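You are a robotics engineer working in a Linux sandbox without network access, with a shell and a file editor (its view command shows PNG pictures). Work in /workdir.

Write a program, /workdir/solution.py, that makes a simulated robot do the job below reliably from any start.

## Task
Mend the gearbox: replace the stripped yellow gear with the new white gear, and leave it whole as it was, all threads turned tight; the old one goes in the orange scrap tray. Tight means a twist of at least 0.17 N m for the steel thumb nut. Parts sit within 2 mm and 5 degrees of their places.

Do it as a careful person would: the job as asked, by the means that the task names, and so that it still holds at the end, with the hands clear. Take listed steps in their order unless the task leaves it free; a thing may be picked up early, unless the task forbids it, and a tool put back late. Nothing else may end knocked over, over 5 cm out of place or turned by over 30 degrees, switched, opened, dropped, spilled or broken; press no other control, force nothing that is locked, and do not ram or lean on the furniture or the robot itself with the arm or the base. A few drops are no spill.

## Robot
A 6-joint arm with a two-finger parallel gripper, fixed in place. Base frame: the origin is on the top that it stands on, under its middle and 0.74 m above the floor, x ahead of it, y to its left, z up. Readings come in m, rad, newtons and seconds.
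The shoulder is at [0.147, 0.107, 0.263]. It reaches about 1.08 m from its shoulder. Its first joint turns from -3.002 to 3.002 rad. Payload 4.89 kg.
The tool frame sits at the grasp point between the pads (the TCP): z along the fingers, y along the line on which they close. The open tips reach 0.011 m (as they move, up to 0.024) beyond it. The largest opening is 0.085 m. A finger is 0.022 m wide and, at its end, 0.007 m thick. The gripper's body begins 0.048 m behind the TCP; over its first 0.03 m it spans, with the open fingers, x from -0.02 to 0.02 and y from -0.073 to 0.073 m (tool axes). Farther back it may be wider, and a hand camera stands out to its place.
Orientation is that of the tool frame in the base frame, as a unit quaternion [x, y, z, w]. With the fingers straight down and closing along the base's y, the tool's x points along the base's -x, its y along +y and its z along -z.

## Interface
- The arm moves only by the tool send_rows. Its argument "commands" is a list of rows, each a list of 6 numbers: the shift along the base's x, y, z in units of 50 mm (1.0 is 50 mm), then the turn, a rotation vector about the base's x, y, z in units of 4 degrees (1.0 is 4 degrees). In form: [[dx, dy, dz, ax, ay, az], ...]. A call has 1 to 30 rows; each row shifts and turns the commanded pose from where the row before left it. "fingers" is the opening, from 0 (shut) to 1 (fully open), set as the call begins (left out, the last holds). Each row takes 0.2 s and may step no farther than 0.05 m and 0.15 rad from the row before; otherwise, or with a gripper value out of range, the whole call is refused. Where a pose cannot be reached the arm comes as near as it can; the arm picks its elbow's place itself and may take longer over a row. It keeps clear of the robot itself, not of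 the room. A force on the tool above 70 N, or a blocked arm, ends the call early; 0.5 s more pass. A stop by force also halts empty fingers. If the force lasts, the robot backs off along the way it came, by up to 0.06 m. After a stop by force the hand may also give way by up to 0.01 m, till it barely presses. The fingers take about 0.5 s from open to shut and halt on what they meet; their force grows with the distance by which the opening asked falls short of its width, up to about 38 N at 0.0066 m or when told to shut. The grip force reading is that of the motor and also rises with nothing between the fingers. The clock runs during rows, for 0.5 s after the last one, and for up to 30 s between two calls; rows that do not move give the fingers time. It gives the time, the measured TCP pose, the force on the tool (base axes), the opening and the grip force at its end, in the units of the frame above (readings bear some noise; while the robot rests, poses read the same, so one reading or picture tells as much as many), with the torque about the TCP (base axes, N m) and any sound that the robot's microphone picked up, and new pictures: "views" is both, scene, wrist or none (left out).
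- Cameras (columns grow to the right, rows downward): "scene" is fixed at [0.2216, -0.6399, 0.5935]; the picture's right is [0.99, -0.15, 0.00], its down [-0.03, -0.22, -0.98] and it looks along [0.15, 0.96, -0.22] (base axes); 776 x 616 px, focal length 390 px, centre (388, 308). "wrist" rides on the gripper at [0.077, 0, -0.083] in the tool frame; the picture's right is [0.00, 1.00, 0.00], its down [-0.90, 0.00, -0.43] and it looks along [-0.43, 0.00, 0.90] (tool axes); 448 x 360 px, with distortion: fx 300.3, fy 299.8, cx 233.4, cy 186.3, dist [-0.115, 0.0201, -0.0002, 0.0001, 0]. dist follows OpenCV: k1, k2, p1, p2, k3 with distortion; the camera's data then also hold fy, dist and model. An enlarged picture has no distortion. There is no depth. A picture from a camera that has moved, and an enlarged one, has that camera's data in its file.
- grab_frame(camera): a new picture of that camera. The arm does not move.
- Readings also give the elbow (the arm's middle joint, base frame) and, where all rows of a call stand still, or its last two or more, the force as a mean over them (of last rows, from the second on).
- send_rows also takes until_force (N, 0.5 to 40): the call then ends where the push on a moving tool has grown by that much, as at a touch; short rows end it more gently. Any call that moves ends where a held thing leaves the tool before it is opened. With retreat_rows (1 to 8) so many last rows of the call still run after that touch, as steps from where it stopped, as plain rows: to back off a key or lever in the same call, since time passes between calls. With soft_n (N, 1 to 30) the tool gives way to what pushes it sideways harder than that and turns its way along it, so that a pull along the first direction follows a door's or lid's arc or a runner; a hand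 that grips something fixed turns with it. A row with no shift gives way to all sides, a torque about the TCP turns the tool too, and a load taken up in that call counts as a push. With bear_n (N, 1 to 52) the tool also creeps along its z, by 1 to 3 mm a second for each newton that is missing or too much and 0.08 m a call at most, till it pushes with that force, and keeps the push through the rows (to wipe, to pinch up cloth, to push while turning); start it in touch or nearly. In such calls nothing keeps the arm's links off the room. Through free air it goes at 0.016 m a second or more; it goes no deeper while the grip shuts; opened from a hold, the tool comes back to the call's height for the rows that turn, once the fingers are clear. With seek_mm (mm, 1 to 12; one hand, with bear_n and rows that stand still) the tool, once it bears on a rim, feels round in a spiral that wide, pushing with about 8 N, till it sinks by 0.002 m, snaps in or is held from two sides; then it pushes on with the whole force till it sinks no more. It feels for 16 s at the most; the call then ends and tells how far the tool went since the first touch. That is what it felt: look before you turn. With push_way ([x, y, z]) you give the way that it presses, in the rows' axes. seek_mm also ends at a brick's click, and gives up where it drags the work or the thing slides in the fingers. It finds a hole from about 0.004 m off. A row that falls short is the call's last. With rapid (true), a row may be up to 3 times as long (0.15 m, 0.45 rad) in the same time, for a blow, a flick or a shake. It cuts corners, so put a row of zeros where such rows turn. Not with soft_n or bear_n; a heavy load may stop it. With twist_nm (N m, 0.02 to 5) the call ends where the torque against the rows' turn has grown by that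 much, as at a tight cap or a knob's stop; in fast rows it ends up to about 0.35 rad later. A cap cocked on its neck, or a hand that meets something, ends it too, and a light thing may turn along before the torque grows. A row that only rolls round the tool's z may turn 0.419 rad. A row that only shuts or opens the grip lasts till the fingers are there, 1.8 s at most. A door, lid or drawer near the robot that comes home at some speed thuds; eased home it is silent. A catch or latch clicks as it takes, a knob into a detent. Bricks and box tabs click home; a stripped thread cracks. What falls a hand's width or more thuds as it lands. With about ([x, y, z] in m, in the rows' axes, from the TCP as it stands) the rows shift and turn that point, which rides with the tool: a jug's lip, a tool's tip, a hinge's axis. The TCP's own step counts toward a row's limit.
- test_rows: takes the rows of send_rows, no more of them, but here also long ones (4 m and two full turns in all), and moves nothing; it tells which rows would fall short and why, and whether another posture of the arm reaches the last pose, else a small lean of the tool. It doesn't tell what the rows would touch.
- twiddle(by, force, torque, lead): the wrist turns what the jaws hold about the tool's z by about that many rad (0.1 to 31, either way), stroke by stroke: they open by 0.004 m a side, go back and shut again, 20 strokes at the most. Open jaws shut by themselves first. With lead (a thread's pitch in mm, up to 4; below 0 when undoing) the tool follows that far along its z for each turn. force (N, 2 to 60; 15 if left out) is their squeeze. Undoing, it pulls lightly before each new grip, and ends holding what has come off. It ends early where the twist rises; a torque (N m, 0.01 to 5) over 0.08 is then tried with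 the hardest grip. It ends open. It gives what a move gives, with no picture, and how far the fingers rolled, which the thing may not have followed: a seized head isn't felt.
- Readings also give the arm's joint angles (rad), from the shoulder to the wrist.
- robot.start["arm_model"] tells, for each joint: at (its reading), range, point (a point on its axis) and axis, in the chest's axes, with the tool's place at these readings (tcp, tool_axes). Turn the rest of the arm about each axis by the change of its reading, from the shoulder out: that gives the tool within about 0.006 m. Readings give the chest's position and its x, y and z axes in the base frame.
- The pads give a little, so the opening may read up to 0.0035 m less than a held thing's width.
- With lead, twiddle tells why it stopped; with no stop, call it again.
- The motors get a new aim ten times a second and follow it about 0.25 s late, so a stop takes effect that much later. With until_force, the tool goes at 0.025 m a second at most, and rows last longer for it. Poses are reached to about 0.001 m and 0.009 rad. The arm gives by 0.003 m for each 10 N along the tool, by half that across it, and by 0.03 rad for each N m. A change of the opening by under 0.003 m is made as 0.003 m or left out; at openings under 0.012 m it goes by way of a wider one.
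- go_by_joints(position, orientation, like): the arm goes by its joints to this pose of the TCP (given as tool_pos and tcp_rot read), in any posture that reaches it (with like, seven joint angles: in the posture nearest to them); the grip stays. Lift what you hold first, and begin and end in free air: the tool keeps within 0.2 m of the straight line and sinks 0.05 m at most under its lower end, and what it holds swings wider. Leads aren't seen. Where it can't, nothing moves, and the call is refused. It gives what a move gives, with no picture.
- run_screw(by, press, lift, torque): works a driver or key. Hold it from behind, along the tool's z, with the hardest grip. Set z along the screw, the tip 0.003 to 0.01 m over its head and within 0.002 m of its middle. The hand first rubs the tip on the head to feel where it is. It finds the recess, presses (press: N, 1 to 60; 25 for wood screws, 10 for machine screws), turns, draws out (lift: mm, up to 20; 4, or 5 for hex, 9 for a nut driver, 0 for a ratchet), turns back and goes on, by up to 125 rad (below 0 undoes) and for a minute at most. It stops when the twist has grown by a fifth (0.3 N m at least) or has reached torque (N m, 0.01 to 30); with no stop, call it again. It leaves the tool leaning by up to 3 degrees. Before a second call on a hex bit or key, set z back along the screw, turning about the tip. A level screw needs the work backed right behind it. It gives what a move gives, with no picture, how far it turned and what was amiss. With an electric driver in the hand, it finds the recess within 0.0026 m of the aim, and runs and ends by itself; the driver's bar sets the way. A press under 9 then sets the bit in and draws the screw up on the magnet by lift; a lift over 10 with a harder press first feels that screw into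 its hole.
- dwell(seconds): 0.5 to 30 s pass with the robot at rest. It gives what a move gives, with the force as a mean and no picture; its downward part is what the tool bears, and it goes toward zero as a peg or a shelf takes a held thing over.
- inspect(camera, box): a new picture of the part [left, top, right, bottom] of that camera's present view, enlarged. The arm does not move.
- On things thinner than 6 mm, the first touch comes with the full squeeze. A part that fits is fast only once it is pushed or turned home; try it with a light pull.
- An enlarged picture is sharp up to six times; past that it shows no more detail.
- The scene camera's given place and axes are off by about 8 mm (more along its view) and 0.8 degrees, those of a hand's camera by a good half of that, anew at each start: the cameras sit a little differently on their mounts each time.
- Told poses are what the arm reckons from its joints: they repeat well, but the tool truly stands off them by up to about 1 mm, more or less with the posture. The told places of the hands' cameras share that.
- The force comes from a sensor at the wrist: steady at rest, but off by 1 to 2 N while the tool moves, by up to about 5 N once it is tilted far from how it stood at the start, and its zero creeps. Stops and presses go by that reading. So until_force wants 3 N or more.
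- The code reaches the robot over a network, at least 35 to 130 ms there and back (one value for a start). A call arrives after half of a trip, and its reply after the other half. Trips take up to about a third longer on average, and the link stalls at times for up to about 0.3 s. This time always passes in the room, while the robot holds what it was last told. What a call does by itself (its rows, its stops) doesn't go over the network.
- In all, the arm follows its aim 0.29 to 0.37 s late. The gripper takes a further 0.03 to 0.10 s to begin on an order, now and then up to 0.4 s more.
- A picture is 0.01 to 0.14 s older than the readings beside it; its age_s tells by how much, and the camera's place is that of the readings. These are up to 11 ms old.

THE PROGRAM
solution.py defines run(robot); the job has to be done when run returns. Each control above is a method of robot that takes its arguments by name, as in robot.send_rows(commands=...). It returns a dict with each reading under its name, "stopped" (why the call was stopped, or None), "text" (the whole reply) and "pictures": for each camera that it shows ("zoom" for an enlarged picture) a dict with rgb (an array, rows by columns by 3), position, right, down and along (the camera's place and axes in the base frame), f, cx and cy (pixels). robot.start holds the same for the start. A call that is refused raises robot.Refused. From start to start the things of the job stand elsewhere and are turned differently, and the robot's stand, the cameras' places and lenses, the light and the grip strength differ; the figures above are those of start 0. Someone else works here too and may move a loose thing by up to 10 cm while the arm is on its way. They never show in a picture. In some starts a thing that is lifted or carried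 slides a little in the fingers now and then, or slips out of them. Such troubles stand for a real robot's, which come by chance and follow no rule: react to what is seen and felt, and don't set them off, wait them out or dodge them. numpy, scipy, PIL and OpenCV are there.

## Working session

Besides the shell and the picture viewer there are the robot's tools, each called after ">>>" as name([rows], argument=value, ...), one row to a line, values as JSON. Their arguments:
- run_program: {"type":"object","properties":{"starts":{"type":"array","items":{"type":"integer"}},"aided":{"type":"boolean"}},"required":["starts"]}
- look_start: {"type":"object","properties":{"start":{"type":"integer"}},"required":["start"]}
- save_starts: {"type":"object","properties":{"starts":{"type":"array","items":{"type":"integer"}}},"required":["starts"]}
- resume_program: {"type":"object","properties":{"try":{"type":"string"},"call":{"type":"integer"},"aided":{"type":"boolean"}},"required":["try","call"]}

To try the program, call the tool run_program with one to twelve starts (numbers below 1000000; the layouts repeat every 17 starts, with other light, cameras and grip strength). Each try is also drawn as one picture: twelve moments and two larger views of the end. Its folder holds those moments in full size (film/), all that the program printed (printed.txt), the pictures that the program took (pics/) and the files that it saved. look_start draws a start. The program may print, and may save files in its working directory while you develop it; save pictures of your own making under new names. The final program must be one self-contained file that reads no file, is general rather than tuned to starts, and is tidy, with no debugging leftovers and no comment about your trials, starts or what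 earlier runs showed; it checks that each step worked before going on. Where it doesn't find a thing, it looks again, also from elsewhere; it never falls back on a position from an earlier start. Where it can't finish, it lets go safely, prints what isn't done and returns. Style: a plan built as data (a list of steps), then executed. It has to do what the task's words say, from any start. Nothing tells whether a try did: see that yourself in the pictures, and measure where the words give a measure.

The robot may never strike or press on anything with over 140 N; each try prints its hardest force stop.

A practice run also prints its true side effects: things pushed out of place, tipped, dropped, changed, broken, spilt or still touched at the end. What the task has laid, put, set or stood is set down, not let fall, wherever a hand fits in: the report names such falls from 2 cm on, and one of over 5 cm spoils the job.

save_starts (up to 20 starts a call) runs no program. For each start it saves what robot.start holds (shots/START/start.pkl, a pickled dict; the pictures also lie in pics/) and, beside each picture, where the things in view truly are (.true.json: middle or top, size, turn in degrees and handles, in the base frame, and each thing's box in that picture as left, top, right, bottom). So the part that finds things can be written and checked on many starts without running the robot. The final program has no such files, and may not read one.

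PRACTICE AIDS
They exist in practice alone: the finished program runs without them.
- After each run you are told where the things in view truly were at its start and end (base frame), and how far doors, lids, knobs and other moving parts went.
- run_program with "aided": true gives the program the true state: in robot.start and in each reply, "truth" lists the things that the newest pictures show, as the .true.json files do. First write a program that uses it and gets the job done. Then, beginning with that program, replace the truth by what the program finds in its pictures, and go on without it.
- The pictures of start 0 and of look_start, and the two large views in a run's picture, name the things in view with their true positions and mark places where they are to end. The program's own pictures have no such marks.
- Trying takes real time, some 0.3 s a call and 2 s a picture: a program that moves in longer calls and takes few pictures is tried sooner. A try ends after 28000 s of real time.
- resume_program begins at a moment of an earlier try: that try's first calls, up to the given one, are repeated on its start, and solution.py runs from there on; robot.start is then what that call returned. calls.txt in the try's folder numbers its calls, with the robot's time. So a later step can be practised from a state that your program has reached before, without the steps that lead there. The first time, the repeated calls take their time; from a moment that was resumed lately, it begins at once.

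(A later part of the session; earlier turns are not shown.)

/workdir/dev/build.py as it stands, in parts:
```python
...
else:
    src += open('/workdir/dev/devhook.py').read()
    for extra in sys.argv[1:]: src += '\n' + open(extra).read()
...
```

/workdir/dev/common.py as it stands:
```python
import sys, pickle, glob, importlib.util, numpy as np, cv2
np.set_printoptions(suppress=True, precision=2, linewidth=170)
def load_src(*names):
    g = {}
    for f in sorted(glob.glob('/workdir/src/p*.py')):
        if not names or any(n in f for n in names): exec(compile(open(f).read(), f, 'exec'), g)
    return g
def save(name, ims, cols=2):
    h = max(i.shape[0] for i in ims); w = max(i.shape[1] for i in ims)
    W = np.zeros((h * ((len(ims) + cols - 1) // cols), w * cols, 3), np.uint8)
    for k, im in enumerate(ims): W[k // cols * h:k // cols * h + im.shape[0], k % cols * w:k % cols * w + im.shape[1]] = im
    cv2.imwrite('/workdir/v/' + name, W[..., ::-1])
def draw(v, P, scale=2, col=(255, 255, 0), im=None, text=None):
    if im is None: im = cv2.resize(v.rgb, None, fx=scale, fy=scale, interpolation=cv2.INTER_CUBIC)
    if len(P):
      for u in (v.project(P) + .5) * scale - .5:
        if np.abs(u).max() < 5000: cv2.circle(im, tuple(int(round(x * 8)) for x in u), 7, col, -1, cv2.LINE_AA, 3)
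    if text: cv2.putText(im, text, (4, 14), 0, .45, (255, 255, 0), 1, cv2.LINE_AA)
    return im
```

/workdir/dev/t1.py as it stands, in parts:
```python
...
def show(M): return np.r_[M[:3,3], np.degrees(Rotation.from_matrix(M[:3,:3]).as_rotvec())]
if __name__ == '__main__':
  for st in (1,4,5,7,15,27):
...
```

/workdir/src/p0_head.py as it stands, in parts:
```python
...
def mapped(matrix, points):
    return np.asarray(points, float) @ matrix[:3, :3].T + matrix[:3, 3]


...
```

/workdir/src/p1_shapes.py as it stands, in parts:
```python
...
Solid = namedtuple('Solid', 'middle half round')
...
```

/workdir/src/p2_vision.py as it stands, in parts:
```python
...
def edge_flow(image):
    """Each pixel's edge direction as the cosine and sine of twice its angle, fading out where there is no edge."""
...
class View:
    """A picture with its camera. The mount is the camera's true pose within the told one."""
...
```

>>> run_program(starts=[101,102,103,104,105,106,107,108,109,110,111,112], aided=true)

```text
start 101: the program ran to its end; ended at 1360 s after 439 calls; force stops 0; side effects: none; picture: runs/017_start101/film.png
truly, at the start (base frame, m): new white gear middle [0.721, 0.069, 0.017], turned 139.0 degrees; black gear middle [0.564, 0.095, 0.059], turned 0.0 degrees; aluminium gear middle [0.534, 0.095, 0.068], turned 0.0 degrees; steel output gear middle [0.564, 0.095, 0.082], turned 0.0 degrees; blue gear cover middle [0.545, 0.095, 0.082], turned 0.0 degrees; red output disc middle [0.564, 0.095, 0.092], turned 0.0 degrees; steel thumb nut middle [0.485, 0.095, 0.093], turned 0.0 degrees; steel thumb nut middle [0.605, 0.095, 0.093], turned 0.0 degrees; stripped yellow gear middle [0.534, 0.095, 0.05], turned 0.0 degrees;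 gear scrap top [0.305, 0.165, 0.012], turned 0.0 degrees; gearbox housing middle [0.545, 0.095, 0.053], turned 0.0 degrees; green work board middle [0.545, 0.075, 0.009], turned 0.0 degrees; gearbox leaflet middle [0.532, 0.392, 0.133], turned 6.0 degrees; orange scrap tray middle [0.305, 0.165, 0.021], turned 0.0 degrees
truly, at the end (base frame, m): new white gear middle [0.533, 0.095, 0.05], turned 135.0 degrees; black gear middle [0.563, 0.095, 0.059], turned 0.0 degrees; aluminium gear middle [0.533, 0.095, 0.068], turned 0.0 degrees; steel output gear middle [0.563, 0.095, 0.081], turned -9.0 degrees; blue gear cover middle [0.544, 0.095, 0.082], turned 0.0 degrees; red output disc middle [0.563, 0.095, 0.091], turned 0.0 degrees; steel thumb nut middle [0.484, 0.095, 0.093], turned -104.0 degrees; steel thumb nut middle [0.604, 0.095, 0.093], turned -104.0 degrees; stripped yellow gear middle [0.299, 0.174, 0.021], turned 0.0 degrees; gear scrap top [0.305, 0.168, 0.012], turned 0.0 degrees; gearbox housing middle [0.544, 0.095, 0.053], turned 0.0 degrees; green work board middle [0.545, 0.075, 0.009], turned 0.0 degrees; gearbox leaflet middle [0.532, 0.392, 0.133], turned 6.0 degrees; orange scrap tray middle [0.305, 0.168, 0.021], turned 0.0 degrees
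The gearbox is mended.

start 102: the program ran to its end; ended at 1435 s after 458 calls; force stops 0; side effects: none; picture: runs/017_start102/film.png
truly, at the start (base frame, m): new white gear middle [0.695, 0.044, 0.017], turned 160.0 degrees; black gear middle [0.564, 0.095, 0.059], turned 0.0 degrees; aluminium gear middle [0.534, 0.095, 0.068], turned 0.0 degrees; steel output gear middle [0.564, 0.095, 0.082], turned 0.0 degrees; blue gear cover middle [0.545, 0.095, 0.082], turned 0.0 degrees; red output disc middle [0.564, 0.095, 0.092], turned 0.0 degrees; steel thumb nut middle [0.485, 0.095, 0.093], turned 0.0 degrees; steel thumb nut middle [0.605, 0.095, 0.093], turned 0.0 degrees; stripped yellow gear middle [0.534, 0.095, 0.05], turned 0.0 degrees; gear scrap top [0.305, 0.165, 0.012], turned 0.0 degrees; gearbox housing middle [0.545, 0.095, 0.053], turned 0.0 degrees; green work board middle [0.545, 0.075, 0.009], turned 0.0 degrees
truly, at the end (base frame, m): new white gear middle [0.532, 0.095, 0.05], turned 158.0 degrees; black gear middle [0.562, 0.095, 0.059], turned 0.0 degrees; aluminium gear middle [0.532, 0.095, 0.068], turned 1.0 degrees; steel output gear middle [0.562, 0.095, 0.081], turned 1.0 degrees; blue gear cover middle [0.543, 0.095, 0.082], turned 0.0 degrees; red output disc middle [0.561, 0.095, 0.092], turned 0.0 degrees; steel thumb nut middle [0.483, 0.094, 0.093], turned -108.0 degrees; steel thumb nut middle [0.603, 0.095, 0.093], turned -108.0 degrees; stripped yellow gear middle [0.297, 0.17, 0.021], turned -1.0 degrees; gear scrap top [0.305, 0.165, 0.012], turned 0.0 degrees; gearbox housing middle [0.543, 0.095, 0.053], turned 0.0 degrees; green work board middle [0.545, 0.075, 0.009], turned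 0.0 degrees; gearbox leaflet middle [0.536, 0.359, 0.133], turned 0.0 degrees; orange scrap tray middle [0.305, 0.165, 0.021], turned 0.0 degrees
something is in the way in the tray; trying again
The gearbox is mended.

start 103: the program ran to its end; ended at 1499 s after 464 calls; force stops 0; side effects: none; picture: runs/017_start103/film.png
truly, at the start (base frame, m): new white gear middle [0.842, 0.092, 0.017], turned -145.0 degrees; black gear middle [0.564, 0.095, 0.059], turned 0.0 degrees; aluminium gear middle [0.534, 0.095, 0.068], turned 0.0 degrees; steel output gear middle [0.564, 0.095, 0.082], turned 0.0 degrees; blue gear cover middle [0.545, 0.095, 0.082], turned 0.0 degrees; red output disc middle [0.564, 0.095, 0.092], turned 0.0 degrees; steel thumb nut middle [0.485, 0.095, 0.093], turned 0.0 degrees; steel thumb nut middle [0.605, 0.095, 0.093], turned 0.0 degrees; stripped yellow gear middle [0.534, 0.095, 0.05], turned 0.0 degrees; gear scrap top [0.305, 0.165, 0.012], turned 0.0 degrees; gearbox housing middle [0.545, 0.095, 0.053], turned 0.0 degrees; green work board middle [0.545, 0.075, 0.009], turned 0.0 degrees
truly, at the end (base frame, m): new white gear middle [0.532, 0.1, 0.05], turned -143.0 degrees; black gear middle [0.562, 0.099, 0.059], turned 0.0 degrees; aluminium gear middle [0.532, 0.1, 0.068], turned 0.0 degrees; steel output gear middle [0.562, 0.099, 0.082], turned -46.0 degrees; blue gear cover middle [0.544, 0.1, 0.082], turned -1.0 degrees; red output disc middle [0.563, 0.1, 0.092], turned 0.0 degrees; steel thumb nut middle [0.483, 0.1, 0.093], turned -106.0 degrees; steel thumb nut middle [0.603, 0.098, 0.093], turned -109.0 degrees; stripped yellow gear middle [0.302, 0.166, 0.021], turned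 0.0 degrees; gear scrap top [0.305, 0.165, 0.012], turned 0.0 degrees; gearbox housing middle [0.543, 0.099, 0.053], turned -1.0 degrees; green work board middle [0.545, 0.075, 0.009], turned 0.0 degrees; gearbox leaflet middle [0.494, 0.389, 0.133], turned -4.0 degrees; orange scrap tray middle [0.305, 0.165, 0.021], turned 0.0 degrees
the fingers missed the steel gear; trying again
The gearbox is mended.

start 104: the program ran to its end; ended at 1000 s after 378 calls; force stops 0; side effects: none; picture: runs/017_start104/film.png
truly, at the start (base frame, m): new white gear middle [0.695, 0.059, 0.017], turned -111.0 degrees; black gear middle [0.564, 0.095, 0.059], turned 0.0 degrees; aluminium gear middle [0.534, 0.095, 0.068], turned 0.0 degrees; steel output gear middle [0.564, 0.095, 0.082], turned 0.0 degrees; blue gear cover middle [0.545, 0.095, 0.082], turned 0.0 degrees; red output disc middle [0.564, 0.095, 0.092], turned 0.0 degrees; steel thumb nut middle [0.485, 0.095, 0.093], turned 0.0 degrees; steel thumb nut middle [0.605, 0.095, 0.093], turned 0.0 degrees; stripped yellow gear middle [0.534, 0.095, 0.05], turned 0.0 degrees; gear scrap top [0.305, 0.165, 0.012], turned 0.0 degrees; green work board middle [0.545, 0.075, 0.009], turned 0.0 degrees; gearbox housing middle [0.545, 0.095, 0.053], turned 0.0 degrees
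truly, at the end (base frame, m): new white gear middle [0.534, 0.095, 0.05], turned -112.0 degrees; black gear middle [0.564, 0.095, 0.059], turned 0.0 degrees; aluminium gear middle [0.533, 0.095, 0.068], turned -1.0 degrees; steel output gear middle [0.564, 0.095, 0.082], turned 0.0 degrees; blue gear cover middle [0.547, 0.021, 0.012], turned 4.0 degrees; red output disc middle [0.564, -0.015, 0.013], turned 0.0 degrees; steel thumb nut middle [0.405, 0.095, 0.015], turned -83.0 degrees; steel thumb nut middle [0.685, 0.154, 0.015], turned -83.0 degrees; stripped yellow gear middle [0.302, 0.164, 0.021], turned -1.0 degrees; gear scrap top [0.305, 0.165, 0.012], turned 0.0 degrees; gearbox housing middle [0.545, 0.095, 0.053], turned 0.0 degrees; green work board middle [0.545, 0.075, 0.009], turned 0.0 degrees; orange scrap tray middle [0.305, 0.165, 0.021], turned 0.0 degrees; gearbox leaflet middle [0.446, 0.371, 0.133], turned -3.0 degrees
the blue cover slipped out of the fingers; trying again
the fingers met something on their way down; trying again
the fingers met something on their way down; trying again
the fingers met something on their way down; trying again
the fingers met something on their way down; trying again
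the fingers met something on their way down; trying again
Gave up: it kept going wrong. Not done: put the blue cover on; put the first thumb nut on; put the second thumb nut on; put the red disc on; draw the hand back

start 105: the program ran to its end; ended at 1416 s after 438 calls; force stops 0; side effects: none; picture: runs/017_start105/film.png
truly, at the start (base frame, m): new white gear middle [0.84, 0.1, 0.017], turned 24.0 degrees; black gear middle [0.564, 0.095, 0.059], turned 0.0 degrees; aluminium gear middle [0.534, 0.095, 0.068], turned 0.0 degrees; steel output gear middle [0.564, 0.095, 0.082], turned 0.0 degrees; blue gear cover middle [0.545, 0.095, 0.082], turned 0.0 degrees; red output disc middle [0.564, 0.095, 0.092], turned 0.0 degrees; steel thumb nut middle [0.485, 0.095, 0.093], turned 0.0 degrees; steel thumb nut middle [0.605, 0.095, 0.093], turned 0.0 degrees; stripped yellow gear middle [0.534, 0.095, 0.05], turned 0.0 degrees; gear scrap top [0.305, 0.165, 0.012], turned 0.0 degrees; gearbox leaflet middle [0.509, 0.409, 0.133], turned 3.0 degrees; gearbox housing middle [0.545, 0.095, 0.053], turned 0.0 degrees; green work board middle [0.545, 0.075, 0.009], turned 0.0 degrees; orange scrap tray middle [0.305, 0.165, 0.021], turned 0.0 degrees
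truly, at the end (base frame, m): new white gear middle [0.531, 0.095, 0.05], turned 22.0 degrees; black gear middle [0.561, 0.094, 0.059], turned 0.0 degrees; aluminium gear middle [0.531, 0.095, 0.068], turned 0.0 degrees; steel output gear middle [0.561, 0.094, 0.082], turned 0.0 degrees; blue gear cover middle [0.542, 0.094, 0.082], turned 0.0 degrees; red output disc middle [0.561, 0.095, 0.091], turned 0.0 degrees; steel thumb nut middle [0.482, 0.095, 0.093], turned 97.0 degrees; steel thumb nut middle [0.602, 0.094, 0.093], turned -107.0 degrees; stripped yellow gear middle [0.303, 0.164, 0.021], turned 0.0 degrees; gear scrap top [0.305, 0.165, 0.012], turned 0.0 degrees; gearbox housing middle [0.542, 0.094, 0.053], turned -1.0 degrees; green work board middle [0.545, 0.075, 0.009], turned 0.0 degrees; gearbox leaflet middle [0.509, 0.409, 0.133], turned 3.0 degrees; orange scrap tray middle [0.305, 0.165, 0.021], turned 0.0 degrees
The gearbox is mended.

start 106: the program ran to its end; ended at 1388 s after 464 calls; force stops 0; side effects: none; picture: runs/017_start106/film.png
truly, at the start (base frame, m): new white gear middle [0.864, 0.122, 0.015], turned 55.0 degrees; black gear middle [0.564, 0.095, 0.059], turned 0.0 degrees; aluminium gear middle [0.534, 0.095, 0.068], turned 0.0 degrees; steel output gear middle [0.564, 0.095, 0.082], turned 0.0 degrees; blue gear cover middle [0.545, 0.095, 0.082], turned 0.0 degrees; red output disc middle [0.564, 0.095, 0.092], turned 0.0 degrees; steel thumb nut middle [0.485, 0.095, 0.093], turned 0.0 degrees; steel thumb nut middle [0.605, 0.095, 0.093], turned 0.0 degrees; stripped yellow gear middle [0.534, 0.095, 0.05], turned 0.0 degrees; gear scrap top [0.305, 0.165, 0.012], turned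 0.0 degrees; gearbox housing middle [0.545, 0.095, 0.053], turned 0.0 degrees; green work board middle [0.545, 0.075, 0.009], turned 0.0 degrees
truly, at the end (base frame, m): new white gear middle [0.532, 0.097, 0.05], turned 59.0 degrees; black gear middle [0.562, 0.097, 0.059], turned -1.0 degrees; aluminium gear middle [0.532, 0.097, 0.068], turned 15.0 degrees; steel output gear middle [0.562, 0.097, 0.082], turned -1.0 degrees; blue gear cover middle [0.543, 0.097, 0.082], turned -1.0 degrees; red output disc middle [0.562, 0.097, 0.092], turned -1.0 degrees; steel thumb nut middle [0.483, 0.098, 0.093], turned -105.0 degrees; steel thumb nut middle [0.603, 0.096, 0.093], turned -106.0 degrees; stripped yellow gear middle [0.306, 0.166, 0.021], turned 0.0 degrees; gear scrap top [0.305, 0.165, 0.012], turned 0.0 degrees; gearbox housing middle [0.543, 0.097, 0.053], turned -1.0 degrees; green work board middle [0.545, 0.075, 0.009], turned 0.0 degrees; gearbox leaflet middle [0.62, 0.347, 0.133], turned 0.0 degrees; orange scrap tray middle [0.305, 0.165, 0.021], turned 0.0 degrees
the aluminium gear slipped out of the fingers; trying again
the aluminium gear slipped out of the fingers; trying again
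The gearbox is mended.

start 107: the program ran to its end; ended at 943 s after 360 calls; force stops 0; side effects: none; picture: runs/017_start107/film.png
truly, at the start (base frame, m): new white gear middle [0.702, 0.045, 0.017], turned 111.0 degrees; black gear middle [0.564, 0.095, 0.059], turned 0.0 degrees; aluminium gear middle [0.534, 0.095, 0.068], turned 0.0 degrees; steel output gear middle [0.564, 0.095, 0.082], turned 0.0 degrees; blue gear cover middle [0.545, 0.095, 0.082], turned 0.0 degrees; red output disc middle [0.564, 0.095, 0.092], turned 0.0 degrees; steel thumb nut middle [0.485, 0.095, 0.093], turned 0.0 degrees; steel thumb nut middle [0.605, 0.095, 0.093], turned 0.0 degrees; stripped yellow gear middle [0.534, 0.095, 0.05], turned 0.0 degrees; gear scrap top [0.305, 0.165, 0.012], turned 0.0 degrees; gearbox housing middle [0.545, 0.095, 0.053], turned 0.0 degrees; green work board middle [0.545, 0.075, 0.009], turned 0.0 degrees
truly, at the end (base frame, m): new white gear middle [0.534, 0.095, 0.05], turned 113.0 degrees; black gear middle [0.564, 0.095, 0.059], turned 0.0 degrees; aluminium gear middle [0.534, 0.095, 0.068], turned 2.0 degrees; steel output gear middle [0.564, 0.095, 0.082], turned 1.0 degrees; blue gear cover middle [0.503, 0.027, 0.015], turned -11.0 degrees; red output disc middle [0.564, -0.02, 0.013], turned -2.0 degrees; steel thumb nut middle [0.405, 0.095, 0.015], turned -82.0 degrees; steel thumb nut middle [0.686, 0.155, 0.015], turned -81.0 degrees; stripped yellow gear middle [0.302, 0.165, 0.021], turned 0.0 degrees; gear scrap top [0.305, 0.165, 0.012], turned 0.0 degrees; gearbox housing middle [0.544, 0.095, 0.053], turned 0.0 degrees; green work board middle [0.545, 0.075, 0.009], turned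 0.0 degrees; orange scrap tray middle [0.305, 0.165, 0.021], turned 0.0 degrees; gearbox leaflet middle [0.469, 0.388, 0.133], turned -1.0 degrees
the blue cover slipped out of the fingers; trying again
the fingers met something on their way down; trying again
the fingers met something on their way down; trying again
the fingers met something on their way down; trying again
the fingers met something on their way down; trying again
the fingers met something on their way down; trying again
Gave up: it kept going wrong. Not done: put the blue cover on; put the first thumb nut on; put the second thumb nut on; put the red disc on; draw the hand back

start 108: the program ran to its end; ended at 1379 s after 458 calls; force stops 0; side effects: none; picture: runs/017_start108/film.png
truly, at the start (base frame, m): new white gear middle [0.785, 0.067, 0.017], turned -35.0 degrees; black gear middle [0.564, 0.095, 0.059], turned 0.0 degrees; aluminium gear middle [0.534, 0.095, 0.068], turned 0.0 degrees; steel output gear middle [0.564, 0.095, 0.082], turned 0.0 degrees; blue gear cover middle [0.545, 0.095, 0.082], turned 0.0 degrees; red output disc middle [0.564, 0.095, 0.092], turned 0.0 degrees; steel thumb nut middle [0.485, 0.095, 0.093], turned 0.0 degrees; steel thumb nut middle [0.605, 0.095, 0.093], turned 0.0 degrees; stripped yellow gear middle [0.534, 0.095, 0.05], turned 0.0 degrees; gear scrap top [0.305, 0.165, 0.012], turned 0.0 degrees; gearbox leaflet middle [0.465, 0.411, 0.133], turned -9.0 degrees; gearbox housing middle [0.545, 0.095, 0.053], turned 0.0 degrees; green work board middle [0.545, 0.075, 0.009], turned 0.0 degrees; orange scrap tray middle [0.305, 0.165, 0.021], turned 0.0 degrees
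truly, at the end (base frame, m): new white gear middle [0.532, 0.096, 0.05], turned -37.0 degrees; black gear middle [0.563, 0.096, 0.059], turned 0.0 degrees; aluminium gear middle [0.532, 0.096, 0.068], turned 1.0 degrees; steel output gear middle [0.563, 0.096, 0.082], turned 0.0 degrees; blue gear cover middle [0.544, 0.095, 0.082], turned 0.0 degrees; red output disc middle [0.563, 0.096, 0.092], turned 1.0 degrees; steel thumb nut middle [0.483, 0.096, 0.093], turned -105.0 degrees; steel thumb nut middle [0.603, 0.096, 0.093], turned -105.0 degrees; stripped yellow gear middle [0.302, 0.166, 0.021], turned 0.0 degrees; gear scrap top [0.305, 0.165, 0.012], turned 0.0 degrees; gearbox housing middle [0.543, 0.096, 0.053], turned 0.0 degrees; green work board middle [0.545, 0.075, 0.009], turned 0.0 degrees; orange scrap tray middle [0.305, 0.165, 0.021], turned 0.0 degrees; gearbox leaflet middle [0.465, 0.411, 0.133], turned -9.0 degrees
the blue cover slipped out of the fingers; trying again
the blue cover slipped out of the fingers; trying again
The gearbox is mended.

start 109: the program ran to its end; ended at 1427 s after 457 calls; force stops 0; side effects: none; picture: runs/017_start109/film.png
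truly, at the start (base frame, m): new white gear middle [0.813, 0.121, 0.017], turned -147.0 degrees; black gear middle [0.564, 0.095, 0.059], turned 0.0 degrees; aluminium gear middle [0.534, 0.095, 0.068], turned 0.0 degrees; steel output gear middle [0.564, 0.095, 0.082], turned 0.0 degrees; blue gear cover middle [0.545, 0.095, 0.082], turned 0.0 degrees; red output disc middle [0.564, 0.095, 0.092], turned 0.0 degrees; steel thumb nut middle [0.485, 0.095, 0.093], turned 0.0 degrees; steel thumb nut middle [0.605, 0.095, 0.093], turned 0.0 degrees; stripped yellow gear middle [0.534, 0.095, 0.05], turned 0.0 degrees; gear scrap top [0.305, 0.165, 0.012], turned 0.0 degrees; gearbox leaflet middle [0.585, 0.352, 0.133], turned -2.0 degrees; gearbox housing middle [0.545, 0.095, 0.053], turned 0.0 degrees; green work board middle [0.545, 0.075, 0.009], turned 0.0 degrees; orange scrap tray middle [0.305, 0.165, 0.021], turned 0.0 degrees
truly, at the end (base frame, m): new white gear middle [0.532, 0.096, 0.05], turned -150.0 degrees; black gear middle [0.562, 0.096, 0.059], turned -1.0 degrees; aluminium gear middle [0.532, 0.096, 0.068], turned 0.0 degrees; steel output gear middle [0.562, 0.096, 0.082], turned 0.0 degrees; blue gear cover middle [0.543, 0.096, 0.082], turned -1.0 degrees; red output disc middle [0.562, 0.096, 0.092], turned -1.0 degrees; steel thumb nut middle [0.483, 0.097, 0.093], turned -107.0 degrees; steel thumb nut middle [0.603, 0.095, 0.093], turned -180.0 degrees; stripped yellow gear middle [0.303, 0.165, 0.021], turned 0.0 degrees; gear scrap top [0.305, 0.165, 0.012], turned 0.0 degrees; gearbox housing middle [0.543, 0.096, 0.053], turned -1.0 degrees; green work board middle [0.545, 0.075, 0.009], turned 0.0 degrees; gearbox leaflet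 middle [0.585, 0.352, 0.133], turned -2.0 degrees; orange scrap tray middle [0.305, 0.165, 0.021], turned 0.0 degrees
the steel gear slipped out of the fingers; trying again
The gearbox is mended.

start 110: the program ran to its end; ended at 815 s after 274 calls; force stops 0; side effects: none; picture: runs/017_start110/film.png
truly, at the start (base frame, m): new white gear middle [0.787, 0.129, 0.017], turned -128.0 degrees; black gear middle [0.564, 0.095, 0.059], turned 0.0 degrees; aluminium gear middle [0.534, 0.095, 0.068], turned 0.0 degrees; steel output gear middle [0.564, 0.095, 0.082], turned 0.0 degrees; blue gear cover middle [0.545, 0.095, 0.082], turned 0.0 degrees; red output disc middle [0.564, 0.095, 0.092], turned 0.0 degrees; steel thumb nut middle [0.485, 0.095, 0.093], turned 0.0 degrees; steel thumb nut middle [0.605, 0.095, 0.093], turned 0.0 degrees; stripped yellow gear middle [0.534, 0.095, 0.05], turned 0.0 degrees; gear scrap top [0.305, 0.165, 0.012], turned 0.0 degrees; gearbox housing middle [0.545, 0.095, 0.053], turned 0.0 degrees; green work board middle [0.545, 0.075, 0.009], turned 0.0 degrees; orange scrap tray middle [0.305, 0.165, 0.021], turned 0.0 degrees
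truly, at the end (base frame, m): new white gear middle [0.787, 0.13, 0.017], turned -128.0 degrees; black gear middle [0.706, -0.035, 0.017], turned 0.0 degrees; aluminium gear middle [0.695, 0.055, 0.017], turned 0.0 degrees; steel output gear middle [0.635, -0.015, 0.022], turned 0.0 degrees; blue gear cover middle [0.446, -0.015, 0.012], turned 0.0 degrees; red output disc middle [0.566, -0.015, 0.013], turned 1.0 degrees; steel thumb nut middle [0.405, 0.095, 0.015], turned -81.0 degrees; steel thumb nut middle [0.686, 0.155, 0.015], turned -80.0 degrees; stripped yellow gear middle [0.302, 0.165, 0.021], turned 0.0 degrees; gear scrap top [0.305, 0.165, 0.012], turned 0.0 degrees; gearbox housing middle [0.544, 0.095, 0.053], turned 0.0 degrees; green work board middle [0.545, 0.075, 0.009], turned 0.0 degrees; folded teal t-shirt middle [0.987, 0.315, 0.031], turned 1.0 degrees; folded teal t-shirt middle [0.983, 0.318, 0.01], turned -1.0 degrees; gearbox leaflet middle [0.534, 0.393, 0.133], turned 9.0 degrees
the fingers missed the white gear; trying again
the fingers met something on their way down; trying again
the fingers met something on their way down; trying again
the fingers met something on their way down; trying again
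the fingers met something on their way down; trying again
the fingers met something on their way down; trying again
Gave up: it kept going wrong. Not done: put the white gear on; put the black gear on; put the aluminium gear on; put the steel gear on; put the blue cover on; put the first thumb nut on; put the second thumb nut on; put the red disc on; draw the hand back

start 111: the program ran to its end; ended at 1355 s after 433 calls; force stops 0; side effects: none; picture: runs/017_start111/film.png
truly, at the start (base frame, m): new white gear middle [0.754, 0.106, 0.017], turned -72.0 degrees; black gear middle [0.564, 0.095, 0.059], turned 0.0 degrees; aluminium gear middle [0.534, 0.095, 0.068], turned 0.0 degrees; steel output gear middle [0.564, 0.095, 0.082], turned 0.0 degrees; blue gear cover middle [0.545, 0.095, 0.082], turned 0.0 degrees; red output disc middle [0.564, 0.095, 0.092], turned 0.0 degrees; steel thumb nut middle [0.485, 0.095, 0.093], turned 0.0 degrees; steel thumb nut middle [0.605, 0.095, 0.093], turned 0.0 degrees; stripped yellow gear middle [0.534, 0.095, 0.05], turned 0.0 degrees; gear scrap top [0.305, 0.165, 0.012], turned 0.0 degrees; gearbox leaflet middle [0.539, 0.389, 0.133], turned -9.0 degrees; orange scrap tray middle [0.305, 0.165, 0.021], turned 0.0 degrees; gearbox housing middle [0.545, 0.095, 0.053], turned 0.0 degrees
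truly, at the end (base frame, m): new white gear middle [0.532, 0.096, 0.05], turned -75.0 degrees; black gear middle [0.561, 0.096, 0.059], turned 0.0 degrees; aluminium gear middle [0.531, 0.096, 0.068], turned 1.0 degrees; steel output gear middle [0.562, 0.096, 0.082], turned 1.0 degrees; blue gear cover middle [0.542, 0.096, 0.082], turned 0.0 degrees; red output disc middle [0.561, 0.096, 0.092], turned 0.0 degrees; steel thumb nut middle [0.483, 0.095, 0.093], turned -106.0 degrees; steel thumb nut middle [0.603, 0.096, 0.093], turned -106.0 degrees; stripped yellow gear middle [0.306, 0.165, 0.021], turned 0.0 degrees; gear scrap top [0.305, 0.165, 0.012], turned 0.0 degrees; gearbox housing middle [0.543, 0.096, 0.053], turned 0.0 degrees; green work board middle [0.545, 0.075, 0.009], turned 0.0 degrees; gearbox leaflet middle [0.539, 0.389, 0.133], turned -9.0 degrees; orange scrap tray middle [0.305, 0.165, 0.021], turned 0.0 degrees
The gearbox is mended.

start 112: the program ran to its end; ended at 665 s after 853 calls; force stops 0; side effects: gear cover is still touched; picture: runs/017_start112/film.png
truly, at the start (base frame, m): new white gear middle [0.082, -0.68, 0.017], turned 102.0 degrees; black gear middle [0.095, -0.514, 0.059], turned -90.0 degrees; aluminium gear middle [0.095, -0.484, 0.068], turned -90.0 degrees; steel output gear middle [0.095, -0.514, 0.082], turned -90.0 degrees; blue gear cover middle [0.095, -0.495, 0.082], turned -90.0 degrees; red output disc middle [0.095, -0.514, 0.092], turned -90.0 degrees; steel thumb nut middle [0.095, -0.435, 0.093], turned -90.0 degrees; steel thumb nut middle [0.095, -0.555, 0.093], turned -90.0 degrees; stripped yellow gear middle [0.095, -0.484, 0.05], turned -90.0 degrees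; gear scrap top [0.165, -0.255, 0.012], turned -90.0 degrees; gearbox housing middle [0.095, -0.495, 0.053], turned -90.0 degrees; green work board middle [0.075, -0.495, 0.009], turned -90.0 degrees
truly, at the end (base frame, m): new white gear middle [0.082, -0.68, 0.017], turned 102.0 degrees; black gear middle [0.096, -0.513, 0.059], turned -90.0 degrees; aluminium gear middle [0.096, -0.483, 0.068], turned -90.0 degrees; steel output gear middle [0.096, -0.513, 0.082], turned -90.0 degrees; blue gear cover middle [0.096, -0.494, 0.115], turned -90.0 degrees; red output disc middle [0.134, -0.356, 0.013], turned -90.0 degrees; steel thumb nut middle [-0.005, -0.665, 0.015], turned -172.0 degrees; steel thumb nut middle [0.155, -0.635, 0.015], turned -171.0 degrees; stripped yellow gear middle [0.096, -0.483, 0.05], turned -90.0 degrees; gear scrap top [0.165, -0.255, 0.012], turned -90.0 degrees; gearbox housing middle [0.096, -0.494, 0.053], turned -90.0 degrees; green work board middle [0.075, -0.495, 0.009], turned -90.0 degrees; gearbox leaflet middle [0.366, -0.435, 0.133], turned -85.0 degrees; orange scrap tray middle [0.165, -0.255, 0.021], turned -90.0 degrees
Gave up: there is no room on the board for the blue cover. Not done: take the blue cover off; take the steel gear off; take the aluminium gear off; take the black gear off; put the yellow gear in the scrap tray; put the white gear on; put the black gear on; put the aluminium gear on; put the steel gear on; put the blue cover on; put the first thumb nut on; put the second thumb nut on; put the red disc on; draw the hand back
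The hand could not be drawn back: there is no room on the board for the blue cover
```

```bash
cd /workdir; L() { grep -v "truth" runs/017_start$1/log.txt | sed -n "/$2/,\$p" | head -$3 | cut -c1-165; echo; }; L 104 "step put the blue" 16; L 107 "step put the blue" 14; L 110 "step put the white" 10; L 103 "step put the steel" 8; L 102 "step put the yellow" 14
```

```text
 878.4 step put the blue cover on
 881.1 examine blue cover #61 s=0.98 at [442.6 -14.4 7.6] yaw -0.3 tilt 0.0
 890.9 gripped blue cover tcp [442.4 -14.5 32.0] yaw -0.3 lean [-0.23 0.00] F [-0.4 -0.9 0.5] M [0.12 -0.07 0.00] w 30.1 ff 47  
 897.2 housing #62 s=0.82 at [543.6 95.6 -0.4] yaw -0.2 tilt 0.0
 899.2 in hand blue cover #63 s=0.89 at [544.0 95.2 109.6] yaw -0.4 tilt 0.9 rel [-0.38 -0.18 27.03][1.1 0.1]
 907.0 push 0 9.0 blue cover tcp [543.4 95.3 113.6] yaw 0.0 lean [0.11 0.00] F [-0.1 0.3 1.3] M [-0.06 0.02 0.01] w 30.1 ff 47 stopped in row 10: the force on the to
 908.5 push 1 8.8 blue cover tcp [543.5 95.2 113.4] yaw 0.0 lean [0.11 0.00] F [-0.3 0.7 1.8] M [-0.12 -0.01 0.02] w 30.1 ff 47 stopped in row 5: the force on the to
 910.1 push 2 8.8 blue cover tcp [543.6 95.4 113.4] yaw 0.0 lean [0.11 0.00] F [-0.3 0.2 1.4] M [-0.05 -0.06 -0.01] w 30.1 ff 47 stopped in row 5: the force on the t
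 911.9 push 3 8.6 blue cover tcp [543.5 95.2 113.2] yaw 0.0 lean [0.11 0.00] F [-0.1 0.0 0.5] M [-0.02 -0.02 -0.01] w 30.1 ff 46 stopped in row 6: the force on the t
 913.7 push 4 8.4 blue cover tcp [543.5 95.3 113.0] yaw 0.0 lean [0.11 0.00] F [-0.2 -0.2 0.7] M [0.04 -0.02 0.00] w 30.1 ff 47 stopped in row 6: the force on the to
 915.5 push 5 8.2 blue cover tcp [543.5 95.6 112.8] yaw 0.0 lean [0.11 0.00] F [-0.6 -0.1 1.5] M [0.00 -0.08 0.01] w 30.1 ff 47 stopped in row 6: the force on the to
 918.9 housing #64 s=0.82 at [543.4 95.7 -0.4] yaw -0.1 tilt 0.0
 920.7 in hand blue cover #65 s=0.88 at [544.0 95.3 110.0] yaw -0.2 tilt 1.3 rel [-0.73 -0.18 26.28][-1.4 0.1]
 922.8 mishap tcp [542.7 96.4 128.4] yaw 0.0 lean [0.11 0.00] F [-0.3 -0.4 0.3] M [0.05 -0.05 0.01] w 0.0 ff 38 stopped in row 4: the held thing left the tool; the c
 927.6 examine blue cover #67 s=0.00 at [552.4 108.5 8.0] yaw 5.3 tilt 0.0
 931.7 spots blue cover #68 s=0.00 at [544.9 21.1 8.0] yaw 2.9 tilt 0.0

 854.4 step put the blue cover on
 857.1 examine blue cover #61 s=0.97 at [445.4 -14.9 8.0] yaw 0.3 tilt 0.0
 866.5 gripped blue cover tcp [445.8 -15.0 33.5] yaw 0.5 lean [0.12 -0.34] F [-0.4 0.1 0.4] M [0.00 -0.05 0.02] w 29.9 ff 44  
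 872.1 mishap tcp [525.3 85.0 137.1] yaw -0.1 lean [0.46 0.11] F [0.3 -0.1 0.8] M [0.01 0.02 0.00] w 0.0 ff 36 stopped in row 8: the held thing left the tool; the co
 875.2 examine blue cover #63 s=0.05 at [530.0 80.8 8.0] yaw 3.1 tilt 0.0
 879.3 spots blue cover #64 s=0.00 at [503.8 24.7 8.0] yaw -11.7 tilt 0.0
 879.3 examine blue cover #65 s=0.86 at [502.9 25.5 8.0] yaw -10.8 tilt 0.0
 884.1 examine blue cover #66 s=0.89 at [503.6 26.2 8.0] yaw -10.8 tilt 0.0
 891.5 mishap tcp [503.7 26.0 41.6] yaw -10.8 lean [-0.25 -0.21] F [-0.7 -1.7 1.9] M [0.06 -0.01 0.00] w 44.4 ff 0 stopped in row 8: the force on the tool changed by
 896.5 examine blue cover #68 s=0.88 at [503.6 26.4 8.0] yaw -10.8 tilt 0.0
 903.7 mishap tcp [503.9 26.3 42.0] yaw -10.8 lean [-0.01 -0.11] F [-0.4 -0.8 1.2] M [0.08 -0.05 0.01] w 44.4 ff 0 stopped in row 8: the force on the tool changed by
 908.7 examine blue cover #70 s=0.89 at [503.4 26.5 8.0] yaw -10.8 tilt 0.0
 915.8 mishap tcp [503.3 26.5 41.9] yaw -10.8 lean [-0.01 -0.11] F [-0.3 -0.9 2.3] M [0.10 -0.02 0.01] w 44.4 ff 0 stopped in row 8: the force on the tool changed by
 920.8 examine blue cover #72 s=0.90 at [503.8 26.5 8.0] yaw -10.7 tilt 0.0

 729.9 step put the white gear on
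 734.6 examine white gear #45 s=0.99 at [787.4 129.1 8.0] yaw -0.3 tilt 0.0
 744.8 mishap tcp [788.5 129.9 39.8] yaw -0.0 lean [-0.00 -0.11] F [-4.3 0.9 19.2] M [0.00 0.19 0.00] w 13.1 ff 40  
 751.0 examine white gear #47 s=0.99 at [786.9 129.8 8.0] yaw -0.3 tilt 0.0
 758.9 mishap tcp [786.4 130.2 34.2] yaw 0.1 lean [0.12 -0.46] F [0.5 0.3 0.7] M [0.00 0.04 0.00] w 61.1 ff 0 stopped in row 9: the force on the tool changed by as m
 764.4 examine white gear #49 s=0.99 at [787.3 129.8 8.0] yaw -0.4 tilt 0.0
 772.6 mishap tcp [787.2 130.5 34.0] yaw 0.3 lean [0.00 -0.46] F [0.1 0.6 1.7] M [0.00 0.00 0.01] w 61.1 ff 0 stopped in row 9: the force on the tool changed by as m
 778.1 examine white gear #51 s=0.99 at [787.4 129.7 8.0] yaw -0.4 tilt 0.0
 786.1 mishap tcp [787.6 130.0 34.8] yaw 0.3 lean [0.23 -0.11] F [0.3 0.4 1.0] M [0.06 0.08 0.01] w 61.1 ff 0 stopped in row 9: the force on the tool changed by as m
 791.5 examine white gear #53 s=0.99 at [787.1 129.9 8.0] yaw -0.4 tilt 0.0

 859.1 step put the steel gear on
 861.9 examine steel gear #60 s=0.92 at [695.1 145.5 8.5] yaw 0.3 tilt 0.0
 871.6 mishap tcp [695.2 145.5 32.6] yaw -0.5 lean [-0.12 -0.23] F [0.4 0.3 -1.2] M [-0.05 0.06 0.02] w 0.0 ff 37  
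 877.9 examine steel gear #62 s=0.02 at [704.3 145.9 8.5] yaw 2.4 tilt 0.0
 882.0 spots steel gear #63 s=0.00 at [638.8 315.0 8.0] yaw 0.0 tilt 0.0
 882.0 examine steel gear #64 s=0.09 at [639.1 313.4 8.0] yaw -2.9 tilt 0.0
 882.0 examine steel gear #65 s=0.11 at [579.6 22.7 80.0] yaw -1.8 tilt 0.0
 882.0 examine steel gear #66 s=0.36 at [565.1 98.4 45.0] yaw -4.0 tilt 0.0

 680.6 step put the yellow gear in the scrap tray
 683.7 housing #37 s=0.76 at [543.5 94.0 -0.0] yaw 0.3 tilt 0.0
 685.6 examine yellow gear #38 s=0.64 at [532.6 93.7 41.0] yaw -0.0 tilt 0.0
 694.8 gripped yellow gear tcp [531.8 94.1 64.5] yaw 0.3 lean [-0.00 0.11] F [-0.8 1.0 3.4] M [-0.13 -0.04 0.01] w 47.2 ff 42  
 701.1 tray #39 s=0.74 at [287.8 164.0 0.0] yaw -0.2 tilt 0.0
 725.2 touch 1.2 yellow gear tcp [395.1 134.6 31.9] yaw -0.2 lean [0.00 0.11] F [-0.4 1.0 0.7] M [-0.13 -0.09 0.00] w 47.2 ff 40 stopped in row 16: the force on the 
 729.3 mishap tcp [395.1 134.8 136.8] yaw -0.2 lean [0.00 0.11] F [0.0 0.7 0.4] M [-0.10 -0.03 0.00] w 57.7 ff 0  
 732.2 examine yellow gear #41 s=0.75 at [395.7 134.2 8.0] yaw -0.5 tilt 0.0
 741.5 gripped yellow gear tcp [395.3 134.2 30.2] yaw 0.3 lean [-0.00 -0.00] F [-0.1 0.8 0.9] M [-0.12 -0.05 0.01] w 47.2 ff 41  
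 747.4 tray #42 s=0.64 at [295.7 169.2 0.0] yaw -90.1 tilt 0.0
 756.7 touch -0.4 yellow gear tcp [296.1 169.4 34.3] yaw -0.1 lean [-0.23 0.11] F [-0.1 0.9 0.3] M [-0.12 -0.04 0.00] w 47.2 ff 42 stopped in row 14: the force on th
 760.7 examine yellow gear #43 s=0.74 at [296.7 168.9 12.0] yaw -1.0 tilt 0.0
 760.7 step put the white gear on
 765.0 examine white gear #44 s=0.99 at [694.7 43.1 8.0] yaw 2.1 tilt 0.0
```

```bash
cd /workdir; cat dev/t1.py | head -30; cat > dev/show.py <<'EOF'
import sys; sys.path.insert(0,'/workdir/dev')
from common import *
g=load_src(); globals().update({k:v for k,v in g.items() if k not in ('save','draw')})
def V(run,n):
    d=pickle.load(open(f'/workdir/runs/{run}/v{n:03d}.pkl','rb')); s=d['view']
    v=View.__new__(View); v.__dict__.update({k:x for k,x in s.items() if k not in('png','bodies')})
    v.rgb=cv2.imdecode(s['png'],1); v.bodies=[(p,[Solid(*x) for x in ss]) for p,ss in s['bodies']]
    v.image=cv2.GaussianBlur(v.rgb.astype(np.float32),(0,0),0.6); v.flow=edge_flow(v.rgb.astype(np.float32))
    return v,d
if __name__=='__main__':
    ims=[]
    for a in sys.argv[3:]:
        run,n=a.split(':')
        if n.startswith('m'):
            im=cv2.imread(f'/workdir/runs/{run}/mishap{int(n[1:]):03d}.png')[...,::-1].copy(); cv2.putText(im,a,(4,14),0,.45,(255,255,0),1,cv2.LINE_AA); ims.append(im); continue
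        v,d=V(run,int(n)); sc=448/v.rgb.shape[1]
        ims.append(draw(v,mapped(d['place'],d['edges'][::2,:3]),sc,text='%s %s %.2f'%(a,d['tag'],d['score'])))
    save(sys.argv[1],ims,int(sys.argv[2]))
EOF
ls runs/017_start110/mishap* runs/017_start104/mishap* runs/017_start107/mishap*; grep "tray #" runs/017_start1*/log.txt | cut -c5-100; python dev/show.py a.png 3 017_start110:45 017_start110:m46 017_start102:39 017_start102:42 017_start104:70 017_start107:66
```

```text
from common import *
import time
globals().update(load_src('p0','p1','p2'))
def V(path, mount=np.eye(4)):
    d = pickle.load(open(path,'rb')); v = View(d['pic'], mount); v.d = d
    T = np.eye(4); T[:3,:3] = Rotation.from_quat(d['quat']).as_matrix(); T[:3,3] = d['pos']*1e3; v.tool = T
    return v
def show(M): return np.r_[M[:3,3], np.degrees(Rotation.from_matrix(M[:3,:3]).as_rotvec())]
if __name__ == '__main__':
  for st in (1,4,5,7,15,27):
    H0 = level(545,95) if st != 27 else level(95,-495,0,-np.pi/2)
    for zs in (('',), ('','z')):
        vs = [V(f'../runs/008_start{st}/cal{k}{z}.pkl') for k in range(3,9) for z in zs]
        t=time.time(); M,H = calibrate(vs, H0@level(6,-5,0,.02))
        print(st, show(M), show(inverse(H0)@H), np.array([v.agreement(GEARBOX,H) for v in vs[::len(zs)]]), round(time.time()-t,1))
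    pickle.dump((M,H), open(f'mount008_{st}.pkl','wb'))
    for v in vs[::2]:
        others = [(H@p.seat, p.shape.solids) for p in STACK+[YELLOW]]
        print('    ', show(inverse(H)@fit([v], HOUSING, H@level(.7,.7), bodies=others))[[0,1,5]], end='')
    print()
  save('a.png', [draw(v, mapped(H, v.outline(GEARBOX,H)[0][::2]), 1.2) for v in vs[:12:2]], 3)
  print([show(v.tool) for v in vs[::2]])
runs/017_start104/mishap066.png
runs/017_start104/mishap071.png
runs/017_start104/mishap073.png
runs/017_start104/mishap075.png
runs/017_start104/mishap077.png
runs/017_start104/mishap079.png
runs/017_start107/mishap062.png
runs/017_start107/mishap067.png
runs/017_start107/mishap069.png
runs/017_start107/mishap071.png
runs/017_start107/mishap073.png
runs/017_start107/mishap075.png
runs/017_start110/mishap046.png
runs/017_start110/mishap048.png
runs/017_start110/mishap050.png
runs/017_start110/mishap052.png
runs/017_start110/mishap054.png
runs/017_start110/mishap056.png
/017_start101/log.txt:  44.0 tray #7 s=0.96 at [304.8 164.0 0.0] yaw -0.0 tilt 0.0
/017_start101/log.txt: 686.7 tray #39 s=0.67 at [300.7 172.1 0.0] yaw -89.9 tilt 0.0
/017_start102/log.txt:  42.9 tray #7 s=0.49 at [323.6 167.8 0.0] yaw -89.9 tilt 0.0
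/017_start102/log.txt: 701.1 tray #39 s=0.74 at [287.8 164.0 0.0] yaw -0.2 tilt 0.0
/017_start102/log.txt: 747.4 tray #42 s=0.64 at [295.7 169.2 0.0] yaw -90.1 tilt 0.0
/017_start103/log.txt:  43.6 tray #7 s=0.99 at [304.9 165.5 0.0] yaw 0.2 tilt 0.0
/017_start103/log.txt: 726.1 tray #43 s=0.78 at [303.3 165.7 0.0] yaw -0.0 tilt 0.0
/017_start104/log.txt:  45.7 tray #7 s=0.94 at [303.4 164.4 0.0] yaw -0.2 tilt 0.0
/017_start104/log.txt: 711.0 tray #39 s=0.74 at [301.2 164.8 0.0] yaw -0.3 tilt 0.0
/017_start105/log.txt:  44.3 tray #7 s=0.96 at [302.8 164.2 0.0] yaw 0.2 tilt 0.0
/017_start105/log.txt: 712.1 tray #43 s=0.77 at [301.5 164.1 0.0] yaw 0.2 tilt 0.0
/017_start106/log.txt:  44.4 tray #7 s=0.98 at [305.3 165.4 0.0] yaw -0.4 tilt 0.0
/017_start106/log.txt: 726.7 tray #47 s=0.76 at [304.8 165.9 0.0] yaw -0.5 tilt 0.0
/017_start107/log.txt:  43.8 tray #7 s=0.96 at [303.9 164.8 0.0] yaw 0.1 tilt 0.0
/017_start107/log.txt: 692.1 tray #39 s=0.73 at [302.5 165.0 0.0] yaw 0.0 tilt 0.0
/017_start108/log.txt:  44.9 tray #7 s=0.98 at [305.6 164.8 0.0] yaw -0.1 tilt 0.0
/017_start108/log.txt: 717.2 tray #47 s=0.77 at [302.9 165.5 0.0] yaw -0.3 tilt 0.0
/017_start109/log.txt:  43.4 tray #7 s=0.95 at [303.6 165.5 0.0] yaw -0.0 tilt 0.0
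/017_start109/log.txt: 722.1 tray #45 s=0.74 at [301.6 165.3 0.0] yaw -0.0 tilt 0.0
/017_start110/log.txt:  44.7 tray #7 s=0.96 at [304.8 164.5 0.0] yaw 0.2 tilt 0.0
/017_start110/log.txt: 716.3 tray #43 s=0.76 at [303.3 164.7 0.0] yaw 0.1 tilt 0.0
/017_start111/log.txt:  43.7 tray #7 s=0.93 at [304.2 164.1 0.0] yaw 0.2 tilt 0.0
/017_start111/log.txt: 685.0 tray #39 s=0.75 at [305.2 164.6 0.0] yaw 0.1 tilt 0.0
/017_start112/log.txt:  46.8 tray #7 s=0.87 at [164.5 -254.8 0.0] yaw -89.6 tilt 0.0
```

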